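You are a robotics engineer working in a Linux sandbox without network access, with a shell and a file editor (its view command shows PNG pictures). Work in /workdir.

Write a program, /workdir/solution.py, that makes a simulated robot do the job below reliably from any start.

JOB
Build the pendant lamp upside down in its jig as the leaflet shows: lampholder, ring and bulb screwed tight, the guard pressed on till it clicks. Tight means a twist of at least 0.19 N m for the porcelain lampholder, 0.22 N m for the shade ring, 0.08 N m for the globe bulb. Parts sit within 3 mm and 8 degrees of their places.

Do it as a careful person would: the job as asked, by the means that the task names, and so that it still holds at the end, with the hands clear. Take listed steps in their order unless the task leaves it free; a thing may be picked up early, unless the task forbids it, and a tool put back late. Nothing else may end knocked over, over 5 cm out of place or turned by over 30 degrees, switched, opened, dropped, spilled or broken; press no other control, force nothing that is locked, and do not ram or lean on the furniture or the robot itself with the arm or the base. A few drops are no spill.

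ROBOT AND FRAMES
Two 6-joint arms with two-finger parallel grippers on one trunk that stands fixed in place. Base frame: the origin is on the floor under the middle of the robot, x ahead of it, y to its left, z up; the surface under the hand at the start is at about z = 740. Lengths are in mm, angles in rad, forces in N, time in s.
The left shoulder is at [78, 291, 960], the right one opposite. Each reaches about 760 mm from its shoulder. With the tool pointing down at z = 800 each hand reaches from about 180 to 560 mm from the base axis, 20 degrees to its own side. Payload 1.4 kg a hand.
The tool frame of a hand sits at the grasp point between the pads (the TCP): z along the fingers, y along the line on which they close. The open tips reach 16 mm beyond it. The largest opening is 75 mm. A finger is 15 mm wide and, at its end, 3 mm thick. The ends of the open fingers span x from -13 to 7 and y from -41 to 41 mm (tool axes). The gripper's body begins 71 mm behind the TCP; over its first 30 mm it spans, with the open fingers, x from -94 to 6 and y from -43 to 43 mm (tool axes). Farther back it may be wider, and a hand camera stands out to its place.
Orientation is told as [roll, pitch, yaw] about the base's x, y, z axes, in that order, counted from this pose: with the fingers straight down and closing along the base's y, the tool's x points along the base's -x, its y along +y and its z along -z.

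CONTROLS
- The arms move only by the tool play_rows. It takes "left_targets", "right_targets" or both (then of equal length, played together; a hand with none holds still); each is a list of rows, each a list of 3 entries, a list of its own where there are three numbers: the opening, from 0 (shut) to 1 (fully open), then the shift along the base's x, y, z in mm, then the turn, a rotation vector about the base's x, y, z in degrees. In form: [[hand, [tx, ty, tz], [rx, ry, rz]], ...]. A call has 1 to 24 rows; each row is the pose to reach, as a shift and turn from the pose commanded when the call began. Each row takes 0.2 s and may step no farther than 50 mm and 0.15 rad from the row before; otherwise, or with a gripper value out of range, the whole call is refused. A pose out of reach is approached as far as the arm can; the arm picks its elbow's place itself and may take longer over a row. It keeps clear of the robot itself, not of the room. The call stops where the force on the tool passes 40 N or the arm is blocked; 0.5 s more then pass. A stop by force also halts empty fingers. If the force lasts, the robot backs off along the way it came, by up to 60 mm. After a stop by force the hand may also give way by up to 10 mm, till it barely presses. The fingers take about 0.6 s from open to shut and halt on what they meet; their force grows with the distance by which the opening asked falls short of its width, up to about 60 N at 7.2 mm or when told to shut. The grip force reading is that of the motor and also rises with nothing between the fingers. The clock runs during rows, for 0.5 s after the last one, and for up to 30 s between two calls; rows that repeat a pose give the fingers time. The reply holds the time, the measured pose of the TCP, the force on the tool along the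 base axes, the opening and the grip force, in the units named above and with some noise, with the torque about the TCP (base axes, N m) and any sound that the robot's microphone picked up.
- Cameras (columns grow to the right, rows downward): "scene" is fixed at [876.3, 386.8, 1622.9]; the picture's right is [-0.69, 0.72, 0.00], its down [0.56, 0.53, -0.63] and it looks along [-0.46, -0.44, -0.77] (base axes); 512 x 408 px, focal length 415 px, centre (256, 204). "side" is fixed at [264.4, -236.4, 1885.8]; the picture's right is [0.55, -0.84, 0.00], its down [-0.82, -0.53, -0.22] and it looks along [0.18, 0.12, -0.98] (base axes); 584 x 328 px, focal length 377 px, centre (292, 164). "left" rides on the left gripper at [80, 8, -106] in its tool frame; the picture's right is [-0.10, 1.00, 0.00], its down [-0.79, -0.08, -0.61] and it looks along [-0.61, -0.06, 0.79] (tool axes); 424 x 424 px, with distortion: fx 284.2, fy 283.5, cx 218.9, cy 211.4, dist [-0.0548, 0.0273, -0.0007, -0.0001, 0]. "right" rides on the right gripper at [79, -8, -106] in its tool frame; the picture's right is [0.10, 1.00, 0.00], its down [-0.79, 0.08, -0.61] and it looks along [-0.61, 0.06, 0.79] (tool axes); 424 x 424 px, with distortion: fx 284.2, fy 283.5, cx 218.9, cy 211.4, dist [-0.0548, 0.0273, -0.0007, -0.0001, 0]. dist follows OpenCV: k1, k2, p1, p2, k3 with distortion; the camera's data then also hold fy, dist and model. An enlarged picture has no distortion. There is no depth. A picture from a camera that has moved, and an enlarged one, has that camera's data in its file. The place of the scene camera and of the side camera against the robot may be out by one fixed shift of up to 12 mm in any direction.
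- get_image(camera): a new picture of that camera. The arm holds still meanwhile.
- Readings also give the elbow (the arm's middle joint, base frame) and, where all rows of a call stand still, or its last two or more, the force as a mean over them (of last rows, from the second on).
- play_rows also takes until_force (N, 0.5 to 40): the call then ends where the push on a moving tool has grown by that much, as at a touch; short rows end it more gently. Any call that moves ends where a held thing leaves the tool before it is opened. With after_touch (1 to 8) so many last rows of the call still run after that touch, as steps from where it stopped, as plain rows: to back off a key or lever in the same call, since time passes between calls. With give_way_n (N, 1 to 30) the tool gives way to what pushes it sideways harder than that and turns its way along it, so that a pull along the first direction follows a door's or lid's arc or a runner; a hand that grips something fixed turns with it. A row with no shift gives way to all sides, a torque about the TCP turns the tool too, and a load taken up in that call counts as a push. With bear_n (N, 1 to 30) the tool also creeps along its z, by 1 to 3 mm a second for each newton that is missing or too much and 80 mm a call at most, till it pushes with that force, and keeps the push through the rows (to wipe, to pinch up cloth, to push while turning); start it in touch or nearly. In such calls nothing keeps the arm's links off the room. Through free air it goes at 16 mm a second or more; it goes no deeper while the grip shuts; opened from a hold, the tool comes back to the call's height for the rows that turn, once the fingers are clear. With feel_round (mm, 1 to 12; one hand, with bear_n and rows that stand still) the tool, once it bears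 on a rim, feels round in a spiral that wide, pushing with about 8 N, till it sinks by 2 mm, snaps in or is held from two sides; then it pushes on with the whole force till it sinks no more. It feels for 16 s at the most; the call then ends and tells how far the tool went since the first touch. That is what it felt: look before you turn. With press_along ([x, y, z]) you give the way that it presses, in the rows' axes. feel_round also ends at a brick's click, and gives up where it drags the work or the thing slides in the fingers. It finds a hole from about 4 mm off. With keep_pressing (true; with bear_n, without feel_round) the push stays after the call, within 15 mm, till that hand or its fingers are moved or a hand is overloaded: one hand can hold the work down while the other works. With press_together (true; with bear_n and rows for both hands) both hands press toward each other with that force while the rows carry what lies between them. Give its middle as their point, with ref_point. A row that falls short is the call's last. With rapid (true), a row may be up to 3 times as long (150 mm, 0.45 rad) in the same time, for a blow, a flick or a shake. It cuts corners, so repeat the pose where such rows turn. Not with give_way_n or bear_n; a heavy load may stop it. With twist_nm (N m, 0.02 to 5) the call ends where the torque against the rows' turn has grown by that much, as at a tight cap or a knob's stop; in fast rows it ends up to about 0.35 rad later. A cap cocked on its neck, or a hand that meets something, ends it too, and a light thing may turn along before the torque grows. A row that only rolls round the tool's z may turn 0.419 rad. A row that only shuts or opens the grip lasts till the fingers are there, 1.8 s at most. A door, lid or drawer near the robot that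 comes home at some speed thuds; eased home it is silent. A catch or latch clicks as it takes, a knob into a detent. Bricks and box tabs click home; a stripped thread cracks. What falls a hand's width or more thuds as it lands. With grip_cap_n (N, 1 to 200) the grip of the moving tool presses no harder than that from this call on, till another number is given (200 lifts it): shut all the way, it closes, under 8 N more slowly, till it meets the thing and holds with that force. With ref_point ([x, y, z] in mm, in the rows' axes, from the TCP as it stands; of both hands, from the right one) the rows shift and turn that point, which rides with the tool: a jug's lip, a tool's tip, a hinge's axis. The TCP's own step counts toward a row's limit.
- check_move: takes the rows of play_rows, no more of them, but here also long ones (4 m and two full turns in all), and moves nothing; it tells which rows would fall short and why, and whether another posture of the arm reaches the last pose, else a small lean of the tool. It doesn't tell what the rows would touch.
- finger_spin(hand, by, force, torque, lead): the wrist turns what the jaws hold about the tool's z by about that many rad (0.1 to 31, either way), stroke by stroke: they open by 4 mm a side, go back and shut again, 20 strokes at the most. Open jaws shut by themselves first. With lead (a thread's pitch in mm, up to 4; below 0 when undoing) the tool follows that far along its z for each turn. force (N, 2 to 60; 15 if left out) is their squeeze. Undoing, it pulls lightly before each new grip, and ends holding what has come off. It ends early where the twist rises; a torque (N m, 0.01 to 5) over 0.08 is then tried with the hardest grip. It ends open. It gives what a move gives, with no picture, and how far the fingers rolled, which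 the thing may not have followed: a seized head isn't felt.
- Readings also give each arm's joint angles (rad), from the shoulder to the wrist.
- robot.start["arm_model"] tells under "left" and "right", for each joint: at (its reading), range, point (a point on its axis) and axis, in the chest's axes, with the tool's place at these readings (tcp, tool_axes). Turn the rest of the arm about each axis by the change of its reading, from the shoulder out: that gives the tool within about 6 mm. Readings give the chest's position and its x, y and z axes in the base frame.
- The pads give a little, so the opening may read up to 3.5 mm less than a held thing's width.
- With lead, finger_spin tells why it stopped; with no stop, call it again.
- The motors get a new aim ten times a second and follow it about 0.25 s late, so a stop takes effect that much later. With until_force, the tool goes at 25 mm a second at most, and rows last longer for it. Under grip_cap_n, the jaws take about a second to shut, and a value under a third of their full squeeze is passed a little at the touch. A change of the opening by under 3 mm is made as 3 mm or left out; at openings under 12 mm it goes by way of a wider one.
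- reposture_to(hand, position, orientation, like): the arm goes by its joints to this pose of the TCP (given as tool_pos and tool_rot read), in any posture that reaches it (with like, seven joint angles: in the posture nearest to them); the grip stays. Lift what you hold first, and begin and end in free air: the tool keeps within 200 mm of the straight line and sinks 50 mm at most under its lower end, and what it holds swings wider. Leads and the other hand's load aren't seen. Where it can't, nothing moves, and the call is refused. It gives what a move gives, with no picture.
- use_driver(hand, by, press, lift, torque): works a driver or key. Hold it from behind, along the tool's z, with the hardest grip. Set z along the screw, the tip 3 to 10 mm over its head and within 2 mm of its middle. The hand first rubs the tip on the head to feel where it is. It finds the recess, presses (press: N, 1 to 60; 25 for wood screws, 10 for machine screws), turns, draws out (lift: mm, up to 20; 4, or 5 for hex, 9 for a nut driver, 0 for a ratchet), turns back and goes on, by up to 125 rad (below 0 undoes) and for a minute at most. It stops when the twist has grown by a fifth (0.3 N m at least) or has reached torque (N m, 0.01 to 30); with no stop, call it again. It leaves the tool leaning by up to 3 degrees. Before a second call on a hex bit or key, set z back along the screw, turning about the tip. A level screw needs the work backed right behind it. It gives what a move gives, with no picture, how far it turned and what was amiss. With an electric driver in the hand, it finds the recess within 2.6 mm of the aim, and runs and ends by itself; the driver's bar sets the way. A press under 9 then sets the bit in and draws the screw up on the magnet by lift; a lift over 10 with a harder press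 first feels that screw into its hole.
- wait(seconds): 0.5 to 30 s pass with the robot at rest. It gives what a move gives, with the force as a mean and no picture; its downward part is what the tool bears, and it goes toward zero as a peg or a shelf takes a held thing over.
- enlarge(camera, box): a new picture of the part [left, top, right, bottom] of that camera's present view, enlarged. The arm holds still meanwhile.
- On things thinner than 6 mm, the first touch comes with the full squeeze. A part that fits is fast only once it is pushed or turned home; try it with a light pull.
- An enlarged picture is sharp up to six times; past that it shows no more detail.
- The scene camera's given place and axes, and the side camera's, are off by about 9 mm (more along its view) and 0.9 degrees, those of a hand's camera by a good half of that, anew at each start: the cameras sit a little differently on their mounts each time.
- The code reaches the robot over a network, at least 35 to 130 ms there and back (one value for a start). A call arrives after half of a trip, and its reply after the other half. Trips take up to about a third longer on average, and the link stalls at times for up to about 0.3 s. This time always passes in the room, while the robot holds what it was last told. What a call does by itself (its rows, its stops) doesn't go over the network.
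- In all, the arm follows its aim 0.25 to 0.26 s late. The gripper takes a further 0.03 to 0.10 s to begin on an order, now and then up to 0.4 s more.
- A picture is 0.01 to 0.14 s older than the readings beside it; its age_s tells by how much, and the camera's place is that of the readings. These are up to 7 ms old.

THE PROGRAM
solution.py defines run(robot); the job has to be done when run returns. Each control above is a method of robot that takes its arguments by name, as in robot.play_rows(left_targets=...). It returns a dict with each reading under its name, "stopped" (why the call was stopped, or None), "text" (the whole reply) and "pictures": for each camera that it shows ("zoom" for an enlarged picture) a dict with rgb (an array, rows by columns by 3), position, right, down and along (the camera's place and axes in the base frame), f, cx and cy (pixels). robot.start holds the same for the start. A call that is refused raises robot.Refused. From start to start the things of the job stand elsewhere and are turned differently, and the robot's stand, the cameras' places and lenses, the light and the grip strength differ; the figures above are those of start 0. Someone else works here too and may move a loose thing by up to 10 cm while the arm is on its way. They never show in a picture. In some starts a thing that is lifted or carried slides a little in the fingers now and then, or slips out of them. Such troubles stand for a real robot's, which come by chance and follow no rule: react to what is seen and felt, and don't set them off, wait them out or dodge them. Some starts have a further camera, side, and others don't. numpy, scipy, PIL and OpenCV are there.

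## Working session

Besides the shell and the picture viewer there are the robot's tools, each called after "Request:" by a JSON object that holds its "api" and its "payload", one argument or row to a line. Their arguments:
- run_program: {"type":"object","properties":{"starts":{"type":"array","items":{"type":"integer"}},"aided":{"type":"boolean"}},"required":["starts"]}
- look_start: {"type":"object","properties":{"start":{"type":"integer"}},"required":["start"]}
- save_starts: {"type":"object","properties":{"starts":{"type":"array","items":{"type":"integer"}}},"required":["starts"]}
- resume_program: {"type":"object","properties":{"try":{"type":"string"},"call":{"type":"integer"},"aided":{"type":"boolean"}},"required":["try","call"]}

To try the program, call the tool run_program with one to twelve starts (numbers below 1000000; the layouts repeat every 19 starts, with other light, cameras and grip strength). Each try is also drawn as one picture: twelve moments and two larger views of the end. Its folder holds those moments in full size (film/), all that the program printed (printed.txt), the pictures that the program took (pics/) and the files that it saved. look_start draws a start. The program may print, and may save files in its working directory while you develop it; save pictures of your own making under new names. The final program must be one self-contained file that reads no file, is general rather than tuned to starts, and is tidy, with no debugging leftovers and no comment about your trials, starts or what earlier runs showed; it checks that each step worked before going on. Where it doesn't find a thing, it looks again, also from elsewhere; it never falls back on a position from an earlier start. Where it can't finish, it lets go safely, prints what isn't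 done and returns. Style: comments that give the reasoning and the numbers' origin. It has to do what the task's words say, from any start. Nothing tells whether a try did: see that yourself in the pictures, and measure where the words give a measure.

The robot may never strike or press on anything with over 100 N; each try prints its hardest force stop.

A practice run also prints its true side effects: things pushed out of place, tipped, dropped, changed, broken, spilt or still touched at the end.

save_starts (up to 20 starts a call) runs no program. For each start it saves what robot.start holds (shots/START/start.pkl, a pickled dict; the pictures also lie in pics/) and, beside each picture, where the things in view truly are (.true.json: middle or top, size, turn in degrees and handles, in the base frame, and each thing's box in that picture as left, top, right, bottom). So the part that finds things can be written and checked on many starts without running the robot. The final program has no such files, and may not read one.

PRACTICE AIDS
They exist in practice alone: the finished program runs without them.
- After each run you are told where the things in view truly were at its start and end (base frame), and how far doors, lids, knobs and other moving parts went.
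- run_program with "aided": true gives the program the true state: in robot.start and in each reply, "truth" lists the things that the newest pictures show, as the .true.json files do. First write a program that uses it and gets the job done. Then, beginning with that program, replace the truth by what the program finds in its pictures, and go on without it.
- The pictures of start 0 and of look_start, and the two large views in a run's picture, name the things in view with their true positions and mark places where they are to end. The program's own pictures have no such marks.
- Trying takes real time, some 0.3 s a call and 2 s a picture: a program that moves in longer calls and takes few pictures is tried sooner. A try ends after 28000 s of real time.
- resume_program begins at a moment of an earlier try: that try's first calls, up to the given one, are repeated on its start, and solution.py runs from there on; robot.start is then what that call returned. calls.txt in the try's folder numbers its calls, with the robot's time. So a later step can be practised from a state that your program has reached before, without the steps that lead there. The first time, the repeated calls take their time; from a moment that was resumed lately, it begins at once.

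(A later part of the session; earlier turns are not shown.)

```bash
cd /workdir; cat src/30_vision.py src/40_arm.py
```

```text
# ---------------------------------------------------------------------------
# Pictures: fitting a solid's outline to the edges in them
# ---------------------------------------------------------------------------

class View:
    """An enlarged (so undistorted) picture that an arm took at joint angles q, with a mask
    of what the robot's own fingers leave free."""

    def __init__(self, picture, arm, q):
        self.rgb = picture["rgb"]
        self.f = picture["f"]
        self.centre = np.array([picture["cx"], picture["cy"]]) - 0.5
        self.arm, self.q, self.camera = arm, q, arm.camera(q)
        self.free = np.zeros(self.rgb.shape[:2], np.uint8)
        self.free[3:-3, 3:-3] = 1

    @cached_property
    def slopes(self):
        """How the colour changes to the right and downward. Steps in hue count more than
        steps in brightness, which shadows make too."""
        mix = np.array([[0.33, 0.33, 0.33], [1.2, -1.2, 0], [0, 1.2, -1.2]], np.float32)
        blurred = cv2.GaussianBlur(np.float32(self.rgb), (0, 0), 0.9) @ mix.T
        level = cv2.GaussianBlur(blurred[..., 0], (0, 0), 8)[..., None] + 25
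        return [cv2.Sobel(blurred, cv2.CV_32F, *way) / (8 * level) for way in ((1, 0), (0, 1))]

    @cached_property
    def tone(self):
        red, green, blue = cv2.split(np.log(cv2.GaussianBlur(np.float32(self.rgb), (0, 0), 0.7) + 8))
        return cv2.merge([red - green, blue - green, (red + green + blue) / 3])

    def project(self, points):
        c = self.camera.into(points)
        return c[..., :2] / np.maximum(c[..., 2:], 1.0) * self.f + self.centre

    def scale_at(self, point):
        """Pixels per millimetre at a point."""
        return self.f / max(self.camera.into(point)[2], 1.0)

    def hide(self, points):
        """Mask the convex hull of points."""
        hull = cv2.convexHull(np.clip(self.project(points), -4000, 4000).astype(np.int32))
        cv2.fillConvexPoly(self.free, hull, 0)

    def is_free(self, uv):
        return sample(self.free, uv, cv2.INTER_NEAREST) > 0

    def shows(self, colour):
        low, high = np.array(COLOURS[colour]) + self.arm.wood
        return np.all((self.tone > low) & (self.tone < high), -1).astype(np.float32)

    @cached_property
    def edge_maps(self):
        """For eight directions, at half size, how much each place looks like an edge
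        (0 to 1). What is hidden counts a little, as it speaks neither for nor against."""
        maps, (du, dv) = [], self.slopes
        for nu, nv, _ in circle(1, 0, 16)[:8].astype(np.float32):
            step = norm(du * nu + dv * nv, axis=-1) - norm(du * nv - dv * nu, axis=-1)
            step = cv2.dilate(np.maximum(step, 0), np.ones((3, 3)))
            merit = np.where(self.free, step ** 2 / (step ** 2 + (1.5 * EDGE) ** 2), 0.2)
            maps.append(cv2.GaussianBlur(merit[::2, ::2], (0, 0), 0.7))
        return maps

    def edge_strength(self, uv, normal):
        """How sharply the colour steps along the normals, less its step across them."""
        du, dv = (sample(slope, uv) for slope in self.slopes)
        nu, nv = normal[..., :1], normal[..., 1:]
        return np.maximum(norm(du * nu + dv * nv, axis=-1) - norm(du * nv - dv * nu, axis=-1), 0)


def sample(image, uv, mode=cv2.INTER_LINEAR):
    """The image's values at the pixels uv; zero outside it."""
    grid = np.asarray(uv, np.float32).reshape(len(uv), -1, 2)
    values = cv2.remap(image, grid[..., 0], grid[..., 1], mode)
    return values.reshape(np.shape(uv)[:-1] + image.shape[2:])


def outline(view, solid, pose, others=()):
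    """The solid's edge points that the view can show, about one in every four pixels,
    their normals in the picture, and whether each has the solid itself behind it.
    others are (solid, pose) pairs that may hide it."""
    points, along = solid.edges(pose.into(view.camera.p))
    points, along = pose.out(points), along @ pose.R.T
    uv = view.project(points)
    keep = np.unique(np.floor(uv / 4) @ [1, 4096], return_index=True)[1]
    points, along = points[keep], along[keep]
    steps = np.r_[1.5:30:1.5, 30:200:2.5]
    rays = unit(view.camera.p - points)[:, None] * steps[:, None]
    # A ray starts on the surface; farther on, a near miss counts as a hit, so that the
    # steps can't jump a thin wall.
    limit = np.where(steps < 16, -0.3, 0.4)
    seen = np.all(solid.distance(pose.into(points[:, None] + rays)) > limit, 1)
    for other, place in others:
        seen &= other.distance(place.into(points[:, None] + rays)).min(1) > 0.7
    points, along, rays = points[seen], along[seen], rays[seen]
    plane = np.cross(along, points - view.camera.p) @ view.camera.R
    return points, unit(plane[:, :2]), np.any(solid.distance(pose.into(points[:, None] - rays)) < limit, 1)


# A colour step of 1.5 % of the brightness per pixel is about what wood grain and noise
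# reach; a part's edge is several times stronger.
EDGE = 0.015


def slide(view, solid, pose, slack, others):
    """Shift a solid, by up to slack mm along x, y and z, so that its outline lies on the
    most edges. Returns about which share of it does, and the pose."""
    points, normals, inner = outline(view, solid, pose, others)
    if len(points) < 10:
        return 0, pose
    middle, weights = points.mean(0), np.where(inner, 0.5, 1)
    scale = view.scale_at(middle)
    reach = min(int(max(slack) * scale / 2) + 1, 100)
    bins = np.round(np.arctan2(normals[:, 1], normals[:, 0]) / np.pi * 8).astype(int) % 8
    uv = np.round(view.project(points) / 2).astype(int)
    usable = np.all((uv > -reach) & (uv < len(view.free) // 2 + reach), 1)
    votes = np.zeros((2 * reach + 1, 2 * reach + 1), np.float32)
    for b in set(bins):
        merit, these = np.pad(view.edge_maps[b], 2 * reach, constant_values=0.2), usable & (bins == b)
        for (u, v), weight in zip(uv[these] + reach, weights[these].tolist()):
            votes += weight * merit[v:v + 2 * reach + 1, u:u + 2 * reach + 1]
    v, u = np.unravel_index(votes.argmax(), votes.shape)
    shift = view.camera.R[:, :2] @ (np.array([u, v]) - reach) * 2 / scale
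    # Go along the line of sight to where the slack allows the solid best.
    ray = unit(middle + shift - view.camera.p)
    shift -= ray * np.sum(ray * shift / np.square(slack)) / np.sum(np.square(ray / slack))
    return votes.max() / (weights[usable].sum() + 10), pose.shifted(shift)


def match_edges(view, points, normals, spread):
    """For each outline point, the offset (pixels) of the likeliest edge along its
    normal, and that edge's strength (zero where the point is masked or finds none)."""
    reach = int(2.5 * spread) + 2
    offsets = np.arange(-reach, reach + 0.1, 0.5)
    uv = view.project(points)[:, None] + normals[:, None] * offsets[:, None]
    side = np.c_[-normals[:, 1], normals[:, 0]][:, None]
    strength = np.mean([view.edge_strength(uv + k * side, normals[:, None]) for k in (-1.5, 0, 1.5)], 0)
    strength = ndimage.gaussian_filter1d(strength, 1.0, axis=1)
    left, mid, right = strength[:, :-2], strength[:, 1:-1], strength[:, 2:]
    peak = (mid >= left) & (mid > right) & view.is_free(uv)[:, 1:-1]
    merit = peak * mid / (mid + 3 * EDGE) * np.exp(-0.5 * (offsets[1:-1] / spread) ** 2)
    pick = np.arange(len(points)), merit.argmax(1)
    fraction = (left[pick] - right[pick]) / np.minimum(left[pick] - 2 * mid[pick] + right[pick], -1e-9) / 2
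    return offsets[1:-1][pick[1]] + 0.5 * np.clip(fraction, -1, 1), mid[pick] * peak[pick]


Fit = namedtuple("Fit", "pose support count covariance")


def fit_pose(view, solid, pose, slack, others):
    """Move a solid from a guessed pose till its outline lies on the picture's edges.

    slack: how far the guess may be off, as shifts along (mm) and turns about (degrees)
    the frame's x, y and z. The support of the result is the share of its outline that
    lies on an edge.
    """
    slack, moved = np.array(slack, float) * [1, 1, 1, RAD, RAD, RAD], np.zeros(6)
    for spread in (8, 6, 5, 4, 3, 2.5, 2, 1.5, 1.5):
        points, normals, inner = outline(view, solid, pose, others)
        free = view.is_free(view.project(points)) if len(points) else []
        points, normals, inner = points[free], normals[free], inner[free]
        if len(points) < 10:
            return Fit(pose, 0, 0, None)
        offset, strength = match_edges(view, points, normals, spread)
        c, pivot = view.camera.into(points), pose.out(UP * solid.height / 2)
        push = view.f / c[:, 2:] * np.c_[normals, -(normals * c[:, :2]).sum(1) / c[:, 2]] @ view.camera.R.T
        jacobian = np.c_[push, np.cross(points - pivot, push)]
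        # Neighbouring points err alike, so six of them count as one reading to a pixel.
        weight = strength ** 2 / (strength ** 2 + EDGE ** 2) / (1 + (2 * offset / spread) ** 2) / 6
        covariance = np.linalg.inv(np.diag(1 / slack ** 2) + jacobian.T @ (jacobian * weight[:, None]))
        step = covariance @ (jacobian.T @ (weight * offset) - moved / slack ** 2)
        moved += step
        pose = pose.turned(rot_of(step[3:]), pivot).shifted(step[:3])
    hit = (strength > EDGE) & (np.abs(offset) < max(1.5, 0.45 * view.scale_at(pivot)))
    # An inner edge may have like colours on both sides, so a miss there says little.
    count = np.where(inner & ~hit, 0.35, 1).sum()
    return Fit(pose, hit.sum() / count, count, covariance)


# ---------------------------------------------------------------------------
# Maps of the table's colours, for finding where to look closer
# ---------------------------------------------------------------------------

CELL = 3.0
# All of the table that either hand can reach.
MAP = np.stack([*np.meshgrid(np.arange(-90, 930, CELL), np.arange(-900, 900, CELL), indexing="ij")], -1) @ np.eye(2, 3) + UP * TABLE


def wood_tone(views):
    """The table's tone. Most of what is reddish or yellowish is wood, and the table is
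    the brighter part of it; the floor is darker."""
    tones = np.vstack([view.tone[view.free > 0][::7] for view in views])
    tones = tones[tones[:, 0] - tones[:, 1] > 0.15]
    return np.median(tones[tones[:, 2] > np.percentile(tones[:, 2], 45)], 0)


def lay_flat(view, colour, ground):
    """Where on a map the view shows a colour, and where it sees at all."""
    uv = view.project(ground)
    free = view.is_free(uv).astype(np.float32)
    return sample(view.shows(colour), uv) * free, free


def round_mean(image, radius):
    reach = int(radius / CELL) + 2
    kernel = np.maximum(1 - np.abs(np.hypot(*np.mgrid[-reach:reach + 1, -reach:reach + 1]) - radius / CELL), 0)
    return cv2.filter2D(image, -1, kernel / kernel.sum())


def likely_spots(views, patch, count, ground=MAP):
    """The places on the ground that look most like a patch, as (likeness, point)."""
    flat = [lay_flat(view, patch.colour, ground + UP * patch.height) for view in views]
    shown, free = np.sum(flat, 0)
    share = [round_mean(shown, r) / (round_mean(free, r) + 0.25) for r in (patch.radius, *patch.clear)]
    likeness = cv2.GaussianBlur(share[0] - np.max(share[1:], 0), (0, 0), 0.7)
    spots = []
    while len(spots) < count and likeness.max() > 0.12:
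        spot = ground[np.unravel_index(likeness.argmax(), likeness.shape)]
        spots.append((likeness.max(), spot))
        likeness[norm((ground - spot)[..., :2], axis=-1) < max(patch.radius, 35)] = 0
    return spots

# ---------------------------------------------------------------------------
# One arm: its true pose from its readings, its moves and its camera
# ---------------------------------------------------------------------------

OPEN = 75.0  # the largest opening

# The gripper as balls (x, y, z, radius) in the tool frame, measured in pictures of it.
# A finger's y counts from its inner face.
FINGER_END = np.array([(5.5, 1.5, 14.5, 1.5), (-2.5, 1.5, 14.5, 1.5), (4.5, 2.5, 6, 2.5), (-10, 2.5, 5, 2.5),
                       (3, 4, -8, 4), (-9, 4, -8, 4), (-21, 4, -8, 4)])
FINGER_ROOT = np.array([(0, 7, -24, 7), (-18, 7, -24, 7), (-37, 7, -26, 7), (-4, 12, -45, 11), (-26, 12, -45, 11),
                        (-48, 12, -43, 11), (-68, 12, -48, 11), (-85, 12, -53, 11)])
PALM = np.array([(x, y, -67, 13) for x in (-83, -57, -31, -6) for y in (-29, 0, 29)])
BEHIND = np.array([(-44, 0, -100, 30), (-44, 0, -140, 30), (-85, 0, -90, 14),
                   (20, 0, -113, 8), (50, 0, -113, 8), (81, 0, -114, 19)])
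# The wrist's motors in the wrist's frame, and the forearm in the elbow's.
WRIST_BALLS = np.array([(0, 0, 0, 45), (0, 0, 74, 40), (-70, 0, 74, 40)])
FOREARM_BALLS = np.array([(-60, 0, 100, 38), (-60, 0, 170, 38)])
ALL_WAYS = unit(np.array(list(product((-1.0, 0.0, 1.0), repeat=3))))


def finger(balls, opening, side):
    return (balls + [0, opening / 2, 0, 0]) * [1, side, 1, 1]


def camera_pose(picture):
    axes = np.c_[picture["right"], picture["down"], picture["along"]]
    return Pose(picture["position"], Rotation.from_matrix(axes).as_matrix())


class Setback(Exception):
    """A step didn't go as planned."""


class Unseen(Setback):
    """A held part doesn't show where it should."""


class Arm:
    """Joint angles q are always those of the readings; poses are always true ones.

    errors turns the one into the other. It holds the offsets of the six joints, the
    shift (3) and tilt (2) of the arm's stand, and the shift (3) and turn (3) of the
    camera on its mount.
    """

    def __init__(self, robot, name):
        self.robot, self.name, self.reply = robot, name, robot.start
        self.base = robot.start["chest position"] + np.array(robot.start["arm_model"][name]["point"][0]) * [1, 1, 0]
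        self.outward = np.sign(self.base[1])
        picture = robot.start["pictures"][name]
        self.mount = self.pose_as_read().inv() * camera_pose(picture).shifted(-self.base)
        self.lens = {key: picture[key] for key in ("f", "cx", "cy")}
        self.size = len(picture["rgb"])
        self.errors = np.zeros(17)
        self.wood = None     # the table's tone in its camera
        self.opening = OPEN  # as ordered; 0 while it grips
        self.held = None     # the thing in the fingers
        self.hold = None     # its pose in the tool's frame
        self.gripped = 0     # the width at which the fingers took it
        self.heard = ""

    def reads(self, what):
        return np.array(self.reply[f"{self.name}_{what}"])

    def pose_as_read(self):
        return Pose(self.reads("tool_pos") - self.base, Rotation.from_euler("xyz", self.reads("tool_rot")).as_matrix() @ DOWN)

    @property
    def q(self):
        return joints(self.pose_as_read())

    @property
    def tool(self):
        return self.frames(self.q)[2]

    def stand(self):
        return Pose(self.base + self.errors[6:9], rot_x(self.errors[9]) @ rot_y(self.errors[10]))

    def frames(self, q):
        stand = self.stand()
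        return [stand * frame for frame in links(q + self.errors[:6])]

    def solve(self, tool):
        return joints(self.stand().inv() * tool) - self.errors[:6]

    def eye(self):
        """The camera's pose in the tool's frame."""
        return self.mount * Pose(self.errors[11:14], rot_of(self.errors[14:]))

    def camera(self, q):
        return self.frames(q)[2] * self.eye()

    def posture(self, pan, radius, height, pitch):
        """Joint angles with the arm swung outward by pan and the fingers pitched outward."""
        turn = rot_z(pan * RAD * self.outward)
        return joints(Pose(turn @ [radius, 0, height - self.base[2]], turn @ rot_y(-pitch * RAD) @ DOWN))

    def range_of(self, point):
        return norm((point - self.base)[..., :2], axis=-1)

    def leeway(self, q):
        """How far (rad) the joints are from their limits, both as read and in truth. The
        arm may swing 65 degrees toward the other one, which is parked beyond that."""
        both = np.stack([q, q + self.errors[:6]])
        return np.minimum(np.minimum(both - LOW, HIGH - both).min((0, -1)), 65 * RAD + q[..., 0] * self.outward)

    def balls(self, q, opening):
        """Centres and radii of the balls that stand for the hand and forearm. The radii hold
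        a margin, which shrinks toward the fingertips; those may just touch a thing."""
        hand = np.vstack([finger(balls, 0, side) for side in (-1, 1) for balls in (FINGER_END, FINGER_ROOT)] + [PALM, BEHIND])
        sides = np.repeat([-1, 1, 0], [len(FINGER_END) + len(FINGER_ROOT)] * 2 + [len(PALM) + len(BEHIND)])
        elbow, wrist, tool = self.frames(q)
        spread = np.multiply.outer(opening / 2, sides)[..., None] * tool.R[..., None, :, 1]
        centres = [tool.out(hand[:, :3]) + spread, wrist.out(WRIST_BALLS[:, :3]), elbow.out(FOREARM_BALLS[:, :3])]
        radii = np.r_[hand[:, 3] + np.minimum(-hand[:, 2] / 20, 5), WRIST_BALLS[:, 3] + 8, FOREARM_BALLS[:, 3] + 8]
        return np.concatenate(centres, -2), radii

    def play(self, path, **how):
        """Play joint angles as rows. Rows count from the commanded pose, which the tool
        trails a little, so counting from the pose as read takes out the last call's lag."""
        here, poses = self.pose_as_read(), links(np.array(path))[2]
        turns = np.degrees(vector_of(poses.R @ here.R.T))
        rows = [[self.opening / OPEN, shift.tolist(), turn.tolist()] for shift, turn in zip(poses.p - here.p, turns)]
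        try:
            self.reply = self.robot.play_rows(**{self.name + "_targets": rows}, **how)
        except self.robot.Refused as refusal:
            raise Setback(f"a move was refused ({refusal})") from refusal
        self.heard += self.reply.get("heard") or ""
        debug("play", self)
        if self.held:
            self.held.pose = self.tool * self.hold
            if "left the tool" in (self.reply["stopped"] or "") or self.reads("width") < 0.5 * self.gripped:
                debug("DROP", self.held.kind, self.held.middle)
                kind, self.held = self.held.kind, None
                raise Setback(f"the {kind} has slipped out of the fingers")
        return self.reply["stopped"]

    def follow(self, corners):
        """Go through free air along straight lines in joint space, and come to rest."""
        corners = np.vstack([self.q, corners])
        fine = np.vstack([np.linspace(a, b, 200) for a, b in zip(corners, corners[1:])])
        tool = links(fine)[2]
        turn = norm(np.diff(tool.R, axis=0), axis=(1, 2)) / np.sqrt(2)
        # A row may step 50 mm and 0.15 rad; these steps leave room for the lag. A load goes
        # more gently, so that it doesn't swing in the fingers, or fly far if it slips.
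        step = 18 if self.held else 32
        rows = np.r_[0, np.cumsum(np.maximum(norm(np.diff(tool.p, axis=0), axis=1) / step, turn / 0.11))]
        n = int(rows[-1]) + 2
        path = fine[np.searchsorted(rows, np.linspace(0, rows[-1], n + 1)[1:] - 1e-9)]
        for part in np.array_split(path, n // 22 + 1):
            stopped = self.play(np.vstack([part, part[-1:], part[-1:]]))
            if stopped or norm(self.pose_as_read().p - links(part[-1])[2].p) > 12:
                raise Setback(f"the {self.name} arm was held up on its way")

    def glide(self, goal, step=12.0, rest=2, **how):
        """Take the tool straight to a pose, in rows of a few mm or a third as many degrees."""
        here = self.tool
        n = int(max(norm(goal.p - here.p), 3 * norm(vector_of(goal.R @ here.R.T)) / RAD) / step) + 1
        n = min(n, 24 - rest)
        return self.play(self.solve(here.toward(goal, np.minimum(np.arange(1, n + rest + 1) / n, 1))), **how)

    def set_jaws(self, opening, force=60):
        """Open to a width, or with opening 0 grip with a force. Returns the width reached."""
        self.opening = min(opening, OPEN)
        self.play([self.q] * 4, grip_cap_n=force)
        return float(self.reads("width"))

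    def look(self, point=None, radius=None):
        """A View of a ball about a point, or of all that the camera sees."""
        box = np.array([0, 0, self.size, self.size], float)
        if point is not None:
            c = self.camera(self.q).into(point)
            depth = max(c[2], 50)
            middle = c[:2] / depth * self.lens["f"] + [self.lens["cx"], self.lens["cy"]]
            half = np.clip(radius * norm(c) / depth ** 2 * self.lens["f"], self.size / 10, self.size / 2)
            middle = np.clip(middle, half, self.size - half)
            box = np.r_[middle - half, middle + half]
        picture = self.robot.enlarge(camera=self.name, box=np.round(box).tolist())["pictures"]["zoom"]
        q = joints((camera_pose(picture) * self.mount.inv()).shifted(-self.base))
        view = View(picture, self, q)
        # The mask needs a wider margin as long as the camera's mount is unknown.
        tool, margin = self.frames(q)[2], 1.5 if self.errors.any() else 5.0
        pieces = [PALM * [1, 4, 1, 1]]  # the fingers' racks stand out sideways
        for side in (-1, 1):
            end, root = (finger(balls, self.reads("width"), side) for balls in (FINGER_END, FINGER_ROOT))
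            pieces += [end, np.vstack([end[-3:], root, root[3:] - [0, 0, 18, 0]])]
        for balls in pieces:
            skin = balls[:, None, :3] + (balls[:, None, 3:] + margin) * ALL_WAYS
            view.hide(tool.out(skin.reshape(-1, 3)))
        return view
```

```bash
cd /workdir; cat src/50_bench.py src/60_finding.py
```

```text
# ---------------------------------------------------------------------------
# The bench: what stands where, and how a hand gets past it
# ---------------------------------------------------------------------------

# Postures as Arm.posture takes them. Parked, a hand is clear of all that the other can
# reach. The high postures, over any part of the table, are what routes lift toward.
PARKED = (55, 260, 1020, 8)
HIGH_POSTURES = ((300, 1030, 12), (420, 1050, 25), (540, 1020, 40))


def shortest_way(corners, tolls, is_clear, longest=np.inf):
    """The cheapest way from the first corner to the second over any of the others, in legs up
    to some length, or None. Legs are checked only as they come up, since that is slow."""
    keep = np.r_[True, True, is_clear(corners[2:])]
    corners, tolls, checked = corners[keep], tolls[keep], set()
    lengths = norm(corners[:, None] - corners, axis=-1)
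    costs = np.where(lengths < longest, (lengths + 0.02) * (tolls[:, None] + tolls), np.inf)
    while len(checked) < 600:
        following, way = dijkstra(costs, indices=1, return_predecessors=True)[1], [0]
        if following[0] < 0:
            break
        while way[-1] != 1:
            way.append(following[way[-1]])
        for a, b in set(zip(way, way[1:])) - checked:
            checked.add((a, b))
            if not is_clear(np.linspace(corners[a], corners[b], int(lengths[a, b] / 0.03) + 2)).all():
                costs[a, b] = costs[b, a] = np.inf
                break
        else:
            return corners[way[1:]]
    return None


class Bench:
    def __init__(self, robot):
        self.chance = np.random.default_rng(0)
        self.arms = [Arm(robot, "left"), Arm(robot, "right")]
        # The beam that carries the arms overhangs the table in places.
        self.things = [Thing("beam", Pose([40, 0, 803]), box(244, 864, 59))]
        self.things += [Thing("shoulder", Pose(arm.base - UP * 100), Turned([(0, 0), (55, 0), (55, 150), (0, 150)]))
                        for arm in self.arms]
        # Till the table has been looked over, the hands stay above the tallest part.
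        self.floor = TABLE + 100
        self.table = None  # its outline, as far as that is known

    def all_of(self, kind):
        return [thing for thing in self.things if thing.kind == kind]

    def gap(self, points, skip=()):
        """Each point's distance from the nearest thing."""
        gap = np.full(points.shape[:-1], np.inf)
        for thing in self.things:
            if thing not in skip:
                near = np.abs(points - thing.middle).max(-1) < thing.size + Turned.PAD
                distance = thing.bulk.distance(thing.pose.into(points[near]))
                gap[near] = np.minimum(gap[near], np.where(distance < Turned.PAD - 1, distance, np.inf))
        return gap

    def clearance(self, arm, q, opening=None, skip=(), floor_weight=1.0):
        """The least gap round the arm at each q. Without an opening it is taken as it
        is now, with what it holds."""
        centres, radii = arm.balls(q, arm.reads("width") if opening is None else opening)
        if arm.held and opening is None:
            load = (arm.frames(q)[2] * arm.hold).out(arm.held.bulk.skin)
            centres, radii = np.concatenate([centres, load], -2), np.r_[radii, np.zeros(load.shape[-2])]
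            skip = (*skip, arm.held)
        return np.minimum(self.gap(centres, skip) - radii, (centres[..., 2] - radii - self.floor) * floor_weight).min(-1)

    def low_corners(self, arm, ends):
        """Postures for carrying a load, on and beside the direct way, and a toll for each. A
        load that slips tumbles the farther the higher it was, and is lost beside the table."""
        line = arm.frames(np.linspace(*ends, int(norm(ends[1] - ends[0]) / 0.25) + 3))[2]
        bottom = (line * arm.hold).out(arm.held.bulk.skin)[..., 2].min(-1, keepdims=True)
        side = unit(np.cross(UP, line.p[-1] - line.p[0]))
        corners = np.vstack([arm.solve(line.shifted(UP * (TABLE + height - bottom) + side * offset))
                             for height in (35, 60, 95, 135, 180, 230) for offset in (0, -60, 60, -120, 120)])
        corners = np.vstack([ends, corners[arm.leeway(corners) > 0.05]])
        load = (arm.frames(corners)[2] * arm.hold).out(arm.held.bulk.skin)
        beyond = np.maximum(self.table.distance(load.mean(-2)), 0)
        return corners, (load[..., 2].min(-1) - TABLE + 30 + 3 * beyond) ** 2

    def route(self, arm, goal):
        """Corners of a short way to the joint angles goal. Away from its ends it keeps 25 mm
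        from all things. An empty hand stays 100 mm over the table, above any thing that has
        been moved unseen; a load is carried low if it can be."""
        ends = np.array([arm.q, goal])
        clearance = partial(self.clearance, arm, floor_weight=0.8 if arm.held else 0.25)
        room, places = clearance(ends), arm.frames(ends)[2].p

        def is_clear(path, widen=0.15):
            away = norm(arm.frames(path)[2].p[:, None] - places, axis=-1)
            return clearance(path) > np.minimum((room + widen * away).min(1), 25) - 2

        if arm.held:
            way = shortest_way(*self.low_corners(arm, ends), is_clear, longest=0.55)
            if way is not None:
                return way
            debug("no low way")
        tops = [(q, np.r_[q[0], arm.posture(0, *high)[1:5], q[5]]) for q in ends for high in HIGH_POSTURES]
        corners = np.vstack([ends] + [q + part * (top - q) for q, top in tops for part in (0.2, 0.4, 0.7, 1.0)])
        for widen in (0.15, 0.1, 0.05, 0.0):
            way = shortest_way(corners, np.ones(len(corners)), partial(is_clear, widen=widen))
            if way is not None:
                return way
            # Lifting won't do, so also try postures round about the ends.
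            more = ends.repeat(40, 0) + self.chance.normal(0, 0.25, (80, 6))
            corners = np.vstack([corners, more[arm.leeway(more) > 0.05]])
        raise Setback(f"the {arm.name} arm has no clear way")

    def park(self, arm):
        goal = arm.posture(*PARKED)
        if np.abs(arm.q - goal).max() > 0.05:
            arm.follow(self.route(arm, goal))

    def go(self, arm, goal):
        for other in self.arms:
            if other is not arm:
                self.park(other)
        arm.follow(self.route(arm, goal))

    def viewpoints(self, arm, point, distance, skip=(), leans=(15, 30, 45)):
        """Joint angles at which the camera has a clear sight of a point, the handiest first.

        The picture is free of the fingers about a line 19 degrees off the tool's z.
        """
        lean, heading, roll, far = np.array(list(product(leans, range(0, 360, 20), range(0, 360, 20), (1, 1.3, 1.7)))).T
        R = rot_z(heading * RAD) @ rot_y(-lean * RAD) @ DOWN @ rot_z(roll * RAD)
        eye = Pose(point - R[..., 2] * (distance * far)[:, None], R)
        q = arm.solve(eye * Pose(arm.eye().p, rot_y(-19 * RAD)).inv())
        cost = 4 * far + np.abs(lean - 30) / 20 + np.abs(q[:, 4:]).sum(1) - 3 * np.minimum(arm.leeway(q), 0.4)
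        cost += self.chance.uniform(0, 0.7, len(cost))  # so that a second look differs from the first
        ok = np.nonzero(arm.leeway(q) > 0.05)[0]
        ok = ok[np.argsort(cost[ok])]
        ok = ok[self.clearance(arm, q[ok]) > 20]
        sight = np.linspace(eye.p[ok], point, 12, axis=1)[:, :10]
        return q[ok[self.gap(sight, skip).min(1) > 20]]

# ---------------------------------------------------------------------------
# Finding the things, and learning from them how the arms' readings err
# ---------------------------------------------------------------------------

# Three bands of postures, whose pictures together cover an arm's whole reach.
NEAR, MID, FAR = (230, 1000, -3), (350, 1020, 8), (420, 1050, 26)
SWEEP = ((95, NEAR), (55, MID), (40, FAR), (0, FAR), (-40, FAR), (-48, MID), (-35, NEAR), (3, MID), (33, NEAR))

# How large Arm.errors may be. The sheet gives 2 to 6 degrees at the tool, which come
# mostly from the wrist, and some 5 mm and half a degree for the camera's mount.
ERROR_SIZES = np.r_[np.array([1, 1, 1, 3, 3, 4]) * RAD, 8, 8, 6, 0.4 * RAD, 0.4 * RAD, 3, 3, 5, np.full(3, 0.6 * RAD)]

# A right outline lies on edges nearly all round, a wrong one on about half at the most.
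GOOD = 0.72

Sighting = namedtuple("Sighting", "arm q thing pose weight")


def guesses(kind, spot, tumbled=False):
    """The poses that a thing may have where its colour shows. A part that has tumbled may
    also lean on something, at any angle."""
    if kind == "jig":
        return [Pose(spot).spun(a) for a in range(0, 180, 15)]
    if kind == "block":  # the spot is one of its holes
        return [Pose(spot).spun(a) * Pose([50, 0, 0]) for a in range(0, 360, 12)]
    leans = LEANS.get(kind, (0,))
    if tumbled:
        leans += tuple(range(10, 170 if kind in LEANS else 50 if kind in ("shade", "guard") else 100, 13))
    poses = [resting(kind, spot, lean, heading) for lean in leans
             for heading in np.linspace(0, 360, int(24 * np.sin(lean * RAD)) + 1, endpoint=False)]
    return poses + [Pose(spot + UP * 5)] * (kind == "bulb")  # it may stand in the block


def has_colour(view, thing, pose):
    patch = PATCHES[thing.kind]
    points = circle(patch.radius, patch.height, 40)
    if thing.kind == "block":
        points = np.vstack([points + [x, 0, 0] for x in (-50, 50)])
    if thing.kind == "bulb":
        points += UP * 30
    uv = view.project(pose.out(points))
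    free = view.is_free(uv)
    return free.any() and sample(view.shows(patch.colour), uv)[free].mean() > 0.25


class Scout(Bench):
    def __init__(self, robot):
        super().__init__(robot)
        self.overview, self.sightings = [], []
        self.jig = self.builder = self.helper = None

    def ready_arms(self, point):
        """The calibrated arms, the nearest to a point first."""
        return sorted((arm for arm in self.arms if arm.errors.any()), key=lambda arm: arm.range_of(point))

    def sweep(self, arm, offset=0):
        views = []
        for pan, band in SWEEP:
            self.go(arm, arm.posture(pan + offset, *band))
            views.append(arm.look())
        self.overview = [view for view in self.overview if view.arm is not arm] + views
        arm.wood = wood_tone(views)

    def best_fit(self, view, thing, poses, within, lean=3, depth=None, by_colour=True):
        """The best fit of a thing in a view, from guesses that are off by up to some mm and
        some degrees of lean. A depth (mm) says that its height is known that well."""
        others = [(t.shape, t.pose) for t in self.things if t is not thing and t.kind != "leaflet"
                  and norm(t.middle - poses[0].p) < t.size + thing.size + 120]
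        if thing.kind == "block":  # the bulb may stand in it
            view.free[cv2.dilate(view.shows("white"), np.ones((7, 7))) > 0] = 0
        slack = [within, within, depth or 3 + within / 4, lean, lean, 10]
        starts = sorted((slide(view, thing.shape, pose, slack[:3], others) for pose in poses), key=lambda s: -s[0])
        best = Fit(None, 0, 0, None)
        for _, pose in starts[:16]:
            fit = fit_pose(view, thing.shape, pose, slack, others)
            if fit.support > best.support and fit.count > 40 and (not by_colour or has_colour(view, thing, fit.pose)):
                best = fit
            if best.support > 0.93:
                break
        if best.support > 0.5 and not depth:
            best = fit_pose(view, thing.shape, best.pose, [5, 5, 5, lean, lean, 5], others)
        debug("fit", view, thing, best, others)
        return best

    def fit(self, *args, **how):
        """As best_fit, but None if that is poor."""
        best = self.best_fit(*args, **how)
        return best if best.support > GOOD else None

    def inspect(self, thing, poses, within, arms=None, tries=2, lean=3):
        """Look for a thing from near, from more than one side if need be, and note its pose."""
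        point = poses[0].out(UP * thing.shape.height / 2)
        skip = [t for t in self.things if norm(t.middle - point) < t.size or t is thing]
        for arm in arms or self.ready_arms(point):
            places = self.viewpoints(arm, point, 140 + 1.4 * thing.size, skip)
            for _ in range(tries):
                if not len(places):
                    break
                self.go(arm, places[0])
                view = arm.look(point, 1.1 * thing.size + within)
                fit = self.fit(view, thing, poses, within, lean)
                if fit:
                    thing.pose = fit.pose
                    return view, fit
                places = places[norm(arm.camera(places).p - view.camera.p, axis=1) > 100]
            if len(places):
                break
        return None

    def search(self, kind, spots, within=25, arms=None, tumbled=False):
        """Inspect spots till one holds a thing of this kind that isn't known yet."""
        for spot in spots:
            thing = Thing(kind, Pose(spot))
            seen = self.inspect(thing, guesses(kind, spot, tumbled), within, arms, lean=8 if tumbled else 3)
            if seen and not any(norm(t.middle - thing.middle) < 22 for t in self.coloured_like(kind)):
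                self.things.append(thing)
                if kind not in ("jig", "block"):
                    thing.pose = settled(kind, thing.pose)
                if self.floor > TABLE:  # nothing has been touched yet, so it stands on the table
                    self.learn_from(thing, *seen)
                return thing
        return None

    def coloured_like(self, kind):
        return [t for t in self.things if t.kind in PATCHES and PATCHES[t.kind].colour == PATCHES[kind].colour]

    def spots(self, kind, views=None, grounds=(MAP,), count=6):
        """Where a kind of thing may be, the likeliest first; last come the places where a
        known thing would account for its colour. The leaflet and the robot are left out."""
        views = views or [view for view in self.overview if view.arm.errors.any()]
        # The beam is as black as the cup, and from above it hides the ground somewhat beyond it.
        fences = [(t, 5) for t in self.all_of("leaflet")] + [(t, 50 if kind == "cup" else 5) for t in self.all_of("beam")]
        ranked, spots = [], []
        for ground in grounds:
            for likeness, spot in likely_spots(views, PATCHES[kind], count, ground):
                claimed = any(norm((t.middle - spot)[:2]) < t.shape.radius + 8 for t in self.coloured_like(kind))
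                if all(t.shape.distance(t.pose.into([max(spot[0], 40), spot[1], TABLE + 90])) > gap for t, gap in fences):
                    ranked.append((claimed - likeness, spot))
        for _, spot in sorted(ranked, key=lambda s: s[0]):
            if all(norm(spot - other) > 20 for other in spots):
                spots.append(spot)
        return spots[:count]

    def learn_from(self, thing, view, fit):
        """Add a sighting of a thing that stands upright on the table, and adjust to it."""
        if thing.kind == "bulb" or thing.pose.axis[2] < 0.98:
            return
        # Beside the fit's own scatter: the joints' play, and a depth that is judged by size.
        depth = 0.005 * (thing.middle - view.camera.p)
        scatter = fit.covariance + np.diag([0.4, 0.4, 0.4, 0.3 * RAD, 0.3 * RAD, 0.3 * RAD]) ** 2
        scatter[:3, :3] += np.outer(depth, depth)
        weight = np.linalg.inv(np.linalg.cholesky(scatter))
        self.sightings.append(Sighting(view.arm, view.q, thing, view.camera.inv() * fit.pose, weight))
        self.adjust()

    def adjust(self):
        """Find the arms' errors and the things' places that explain all sightings best."""
        things = list({s.thing: None for s in self.sightings})
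        groups = [(arm, [s for s in self.sightings if s.arm is arm]) for arm in self.arms]
        groups = [(arm, np.array([s.q for s in own]), [things.index(s.thing) for s in own],
                   Pose([s.pose.p for s in own], [s.pose.R for s in own]), np.array([s.weight for s in own]))
                  for arm, own in groups if own]
        middles, n = np.array([UP * t.shape.height / 2 for t in things]), 17 * len(groups)

        def places(x):
            x, y, heading = x[n:].reshape(-1, 3).T
            return Pose(np.c_[x, y, np.full(len(x), TABLE)], rot_z(heading / 100))

        def misfit(x):
            misses = [x[:n]]
            for (arm, q, which, seen, weight), errors in zip(groups, x[:n].reshape(-1, 17)):
                arm.errors = errors * ERROR_SIZES
                found, place = arm.camera(q) * seen, places(x)[which]
                miss = np.c_[found.p + rotate(found.R, middles[which]) - place.p - middles[which],
                             vector_of(found.R @ place.inv().R)]
                misses.append(rotate(weight, miss).ravel())
            return np.concatenate(misses)

        x = np.concatenate([group[0].errors / ERROR_SIZES for group in groups]
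                           + [[*t.pose.p[:2], 100 * np.arctan2(t.pose.R[1, 0], t.pose.R[0, 0])] for t in things])
        x = least_squares(misfit, x, loss="soft_l1", f_scale=2.0, ftol=1e-4).x
        debug("adjust", self, misfit(x)[n:])
        misfit(x)
        for thing, pose in zip(things, places(x)):
            thing.pose = pose
        for view in self.overview:
            view.camera = view.arm.camera(view.q)

    def calibrate(self, arm, thing):
        """Look at a thing in ten postures that differ as much as they can."""
        used = [s.q for s in self.sightings if s.arm is arm] or [arm.q]
        for _ in range(16):
            if sum(s.arm is arm and s.thing is thing for s in self.sightings) >= 10:
                return
            places = np.vstack([self.viewpoints(arm, thing.middle, 200, [thing], [lean]) for lean in (10, 25, 38, 50)])
            places = places[arm.range_of(arm.frames(places)[2].p) < arm.range_of(thing.middle) + 40]
            used.append(places[norm((places[:, None] - used) * [2, 1, 1, 1.5, 1.5, 0.6], axis=-1).min(1).argmax()])
            self.go(arm, used[-1])
            within = (65, 50, 40, 30, 20)[min(sum(s.arm is arm for s in self.sightings), 4)]
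            view = arm.look(thing.middle, thing.size + within)
            poses = [thing.pose.spun(a).shifted(UP * z) for z in (0, -15, 15) for a in (0, -5, 5)]
            fit = self.fit(view, thing, poses, within, lean=5)
            if fit:
                self.learn_from(thing, view, fit)
        raise Setback(f"the {arm.name} camera doesn't see the {thing.kind} well enough")

    def mark_leaflet(self):
        """Fence off the leaflet: the large white area nearest the jig that isn't the shade.
        Laid flat, it covers the table from its foot on, away from the cameras."""
        shown, free = np.zeros((2,) + MAP.shape[:2])
        shades = likely_spots([view for view in self.overview if view.arm.errors.any()], PATCHES["shade"], 1)
        for view in self.overview:
            if view.arm.errors.any():
                white, seen = lay_flat(view, "white", MAP)
                at_rim = MAP + (view.camera.p - MAP) * SHAPES["shade"].height / (view.camera.p[2] - TABLE)
                for _, spot in shades:
                    white *= norm((at_rim - spot)[..., :2], axis=-1) > 125
                shown, free = shown + white, free + seen
        white = cv2.morphologyEx(np.uint8(shown > 0.5 * free), cv2.MORPH_CLOSE, np.ones((7, 7)))
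        labels, n = ndimage.label(cv2.morphologyEx(white, cv2.MORPH_OPEN, np.ones((9, 9))))
        areas = [MAP[labels == k] for k in range(1, n + 1) if np.sum(labels == k) * CELL ** 2 > 15000]
        if areas:
            area = min(areas, key=lambda a: norm(a - self.jig.middle, axis=1).min())
            hull = cv2.convexHull((area - area.mean(0))[:, :2].astype(np.float32))
            fence = Thing("leaflet", Pose(area.mean(0)), Prism(cv2.approxPolyDP(hull, 6, True)[:, 0], 0, 280))
            self.things = [t for t in self.things if t.kind != "leaflet"] + [fence]

    def look_over(self):
        """Find everything, and calibrate one arm on the jig and the other on the block."""
        for offset in (0, 18):
            for arm in self.arms:
                self.sweep(arm, offset)
            # The views don't agree yet, so each is searched on its own.
            spots = [spot for view in self.overview for spot in likely_spots([view], PATCHES["jig"], 1)]
            for _, spot in sorted(spots, key=lambda s: -s[0])[:5]:
                self.builder, self.helper = sorted(self.arms, key=lambda arm: arm.range_of(spot))
                self.jig = self.search("jig", [spot], 70, [self.builder])
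                if self.jig:
                    break
            if self.jig:
                break
        else:
            raise Setback("the jig isn't to be seen")
        self.calibrate(self.builder, self.jig)
        self.mark_leaflet()
        block = self.search("block", self.spots("block"))
        self.calibrate(self.helper, block or self.jig)
        self.mark_leaflet()
        missing = ["shade", "guard", "cup", "bulb", "lampholder", "ring", "gasket", "gasket"]
        for offset in (None, 18, -10):
            if missing and offset:
                for arm in self.arms:
                    self.sweep(arm, offset)
            missing = [kind for kind in missing if not self.search(kind, self.spots(kind))]
        self.floor = TABLE
        self.mark_table()

    def mark_table(self):
        """The table is square to the jig, and reaches at least as far as the things on it."""
        points = [t.middle for t in self.things if t.kind in PATCHES]
        for leaflet in self.all_of("leaflet"):
            foot = leaflet.pose.out(polygon_edges(leaflet.shape.corners)[0])
            points.append(foot[norm(foot - self.jig.middle, axis=1).argmin()])
        points = self.jig.pose.into(points)
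        low, high = points.min(0), points.max(0)
        self.table = Prism(self.jig.pose.out([low, [high[0], low[1], 0], high, [low[0], high[1], 0]]), 0, 2 * TABLE)

    def relief(self):
        """The map, raised on to the things that a part may have fallen on."""
        ground = MAP.copy()
        for thing in self.all_of("jig") + self.all_of("block") + self.all_of("shade"):
            near = norm((MAP - thing.middle)[..., :2], axis=-1) < thing.size
            columns = MAP[near][:, None] + np.outer(np.arange(0, 200, 1.5), UP)
            inside = thing.shape.distance(thing.pose.into(columns)) < 0.5
            ground[near, 2] = np.maximum(ground[near, 2], (columns[..., 2] * inside).max(1))
        return ground

    def looks(self, near):
        """Sets of views that get ever wider: from two sides of a point, then of everything."""
        point = np.r_[near[:2], TABLE + 20]
        for arm in self.ready_arms(point)[:1]:
            places = self.viewpoints(arm, point, 330, self.things)
            for _ in range(2):
                if len(places):
                    self.go(arm, places[0])
                    view = arm.look()
                    places = places[norm(arm.camera(places).p - view.camera.p, axis=1) > 150]
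                    yield [view]
        offset = self.chance.uniform(-10, 18)
        for arm in self.arms:
            self.sweep(arm, offset)
        yield self.overview

    def find(self, kind, near):
        """Look for a part that has fallen or has been moved from near a point."""
        grounds = self.relief(), MAP
        for views in self.looks(near):
            spots = self.spots(kind, views, grounds, 2 if len(views) == 1 else 5)
            thing = self.search(kind, spots, tumbled=True)
            if thing:
                return thing
        # A white part doesn't stand out from the inside of the shade.
        insides = [shade.pose.out(UP * 5) for shade in self.all_of("shade") if PATCHES[kind].colour == "white"]
        thing = self.search(kind, insides, 60, tumbled=True)
        if thing:
            return thing
        raise Setback(f"the {kind} isn't to be seen")
```

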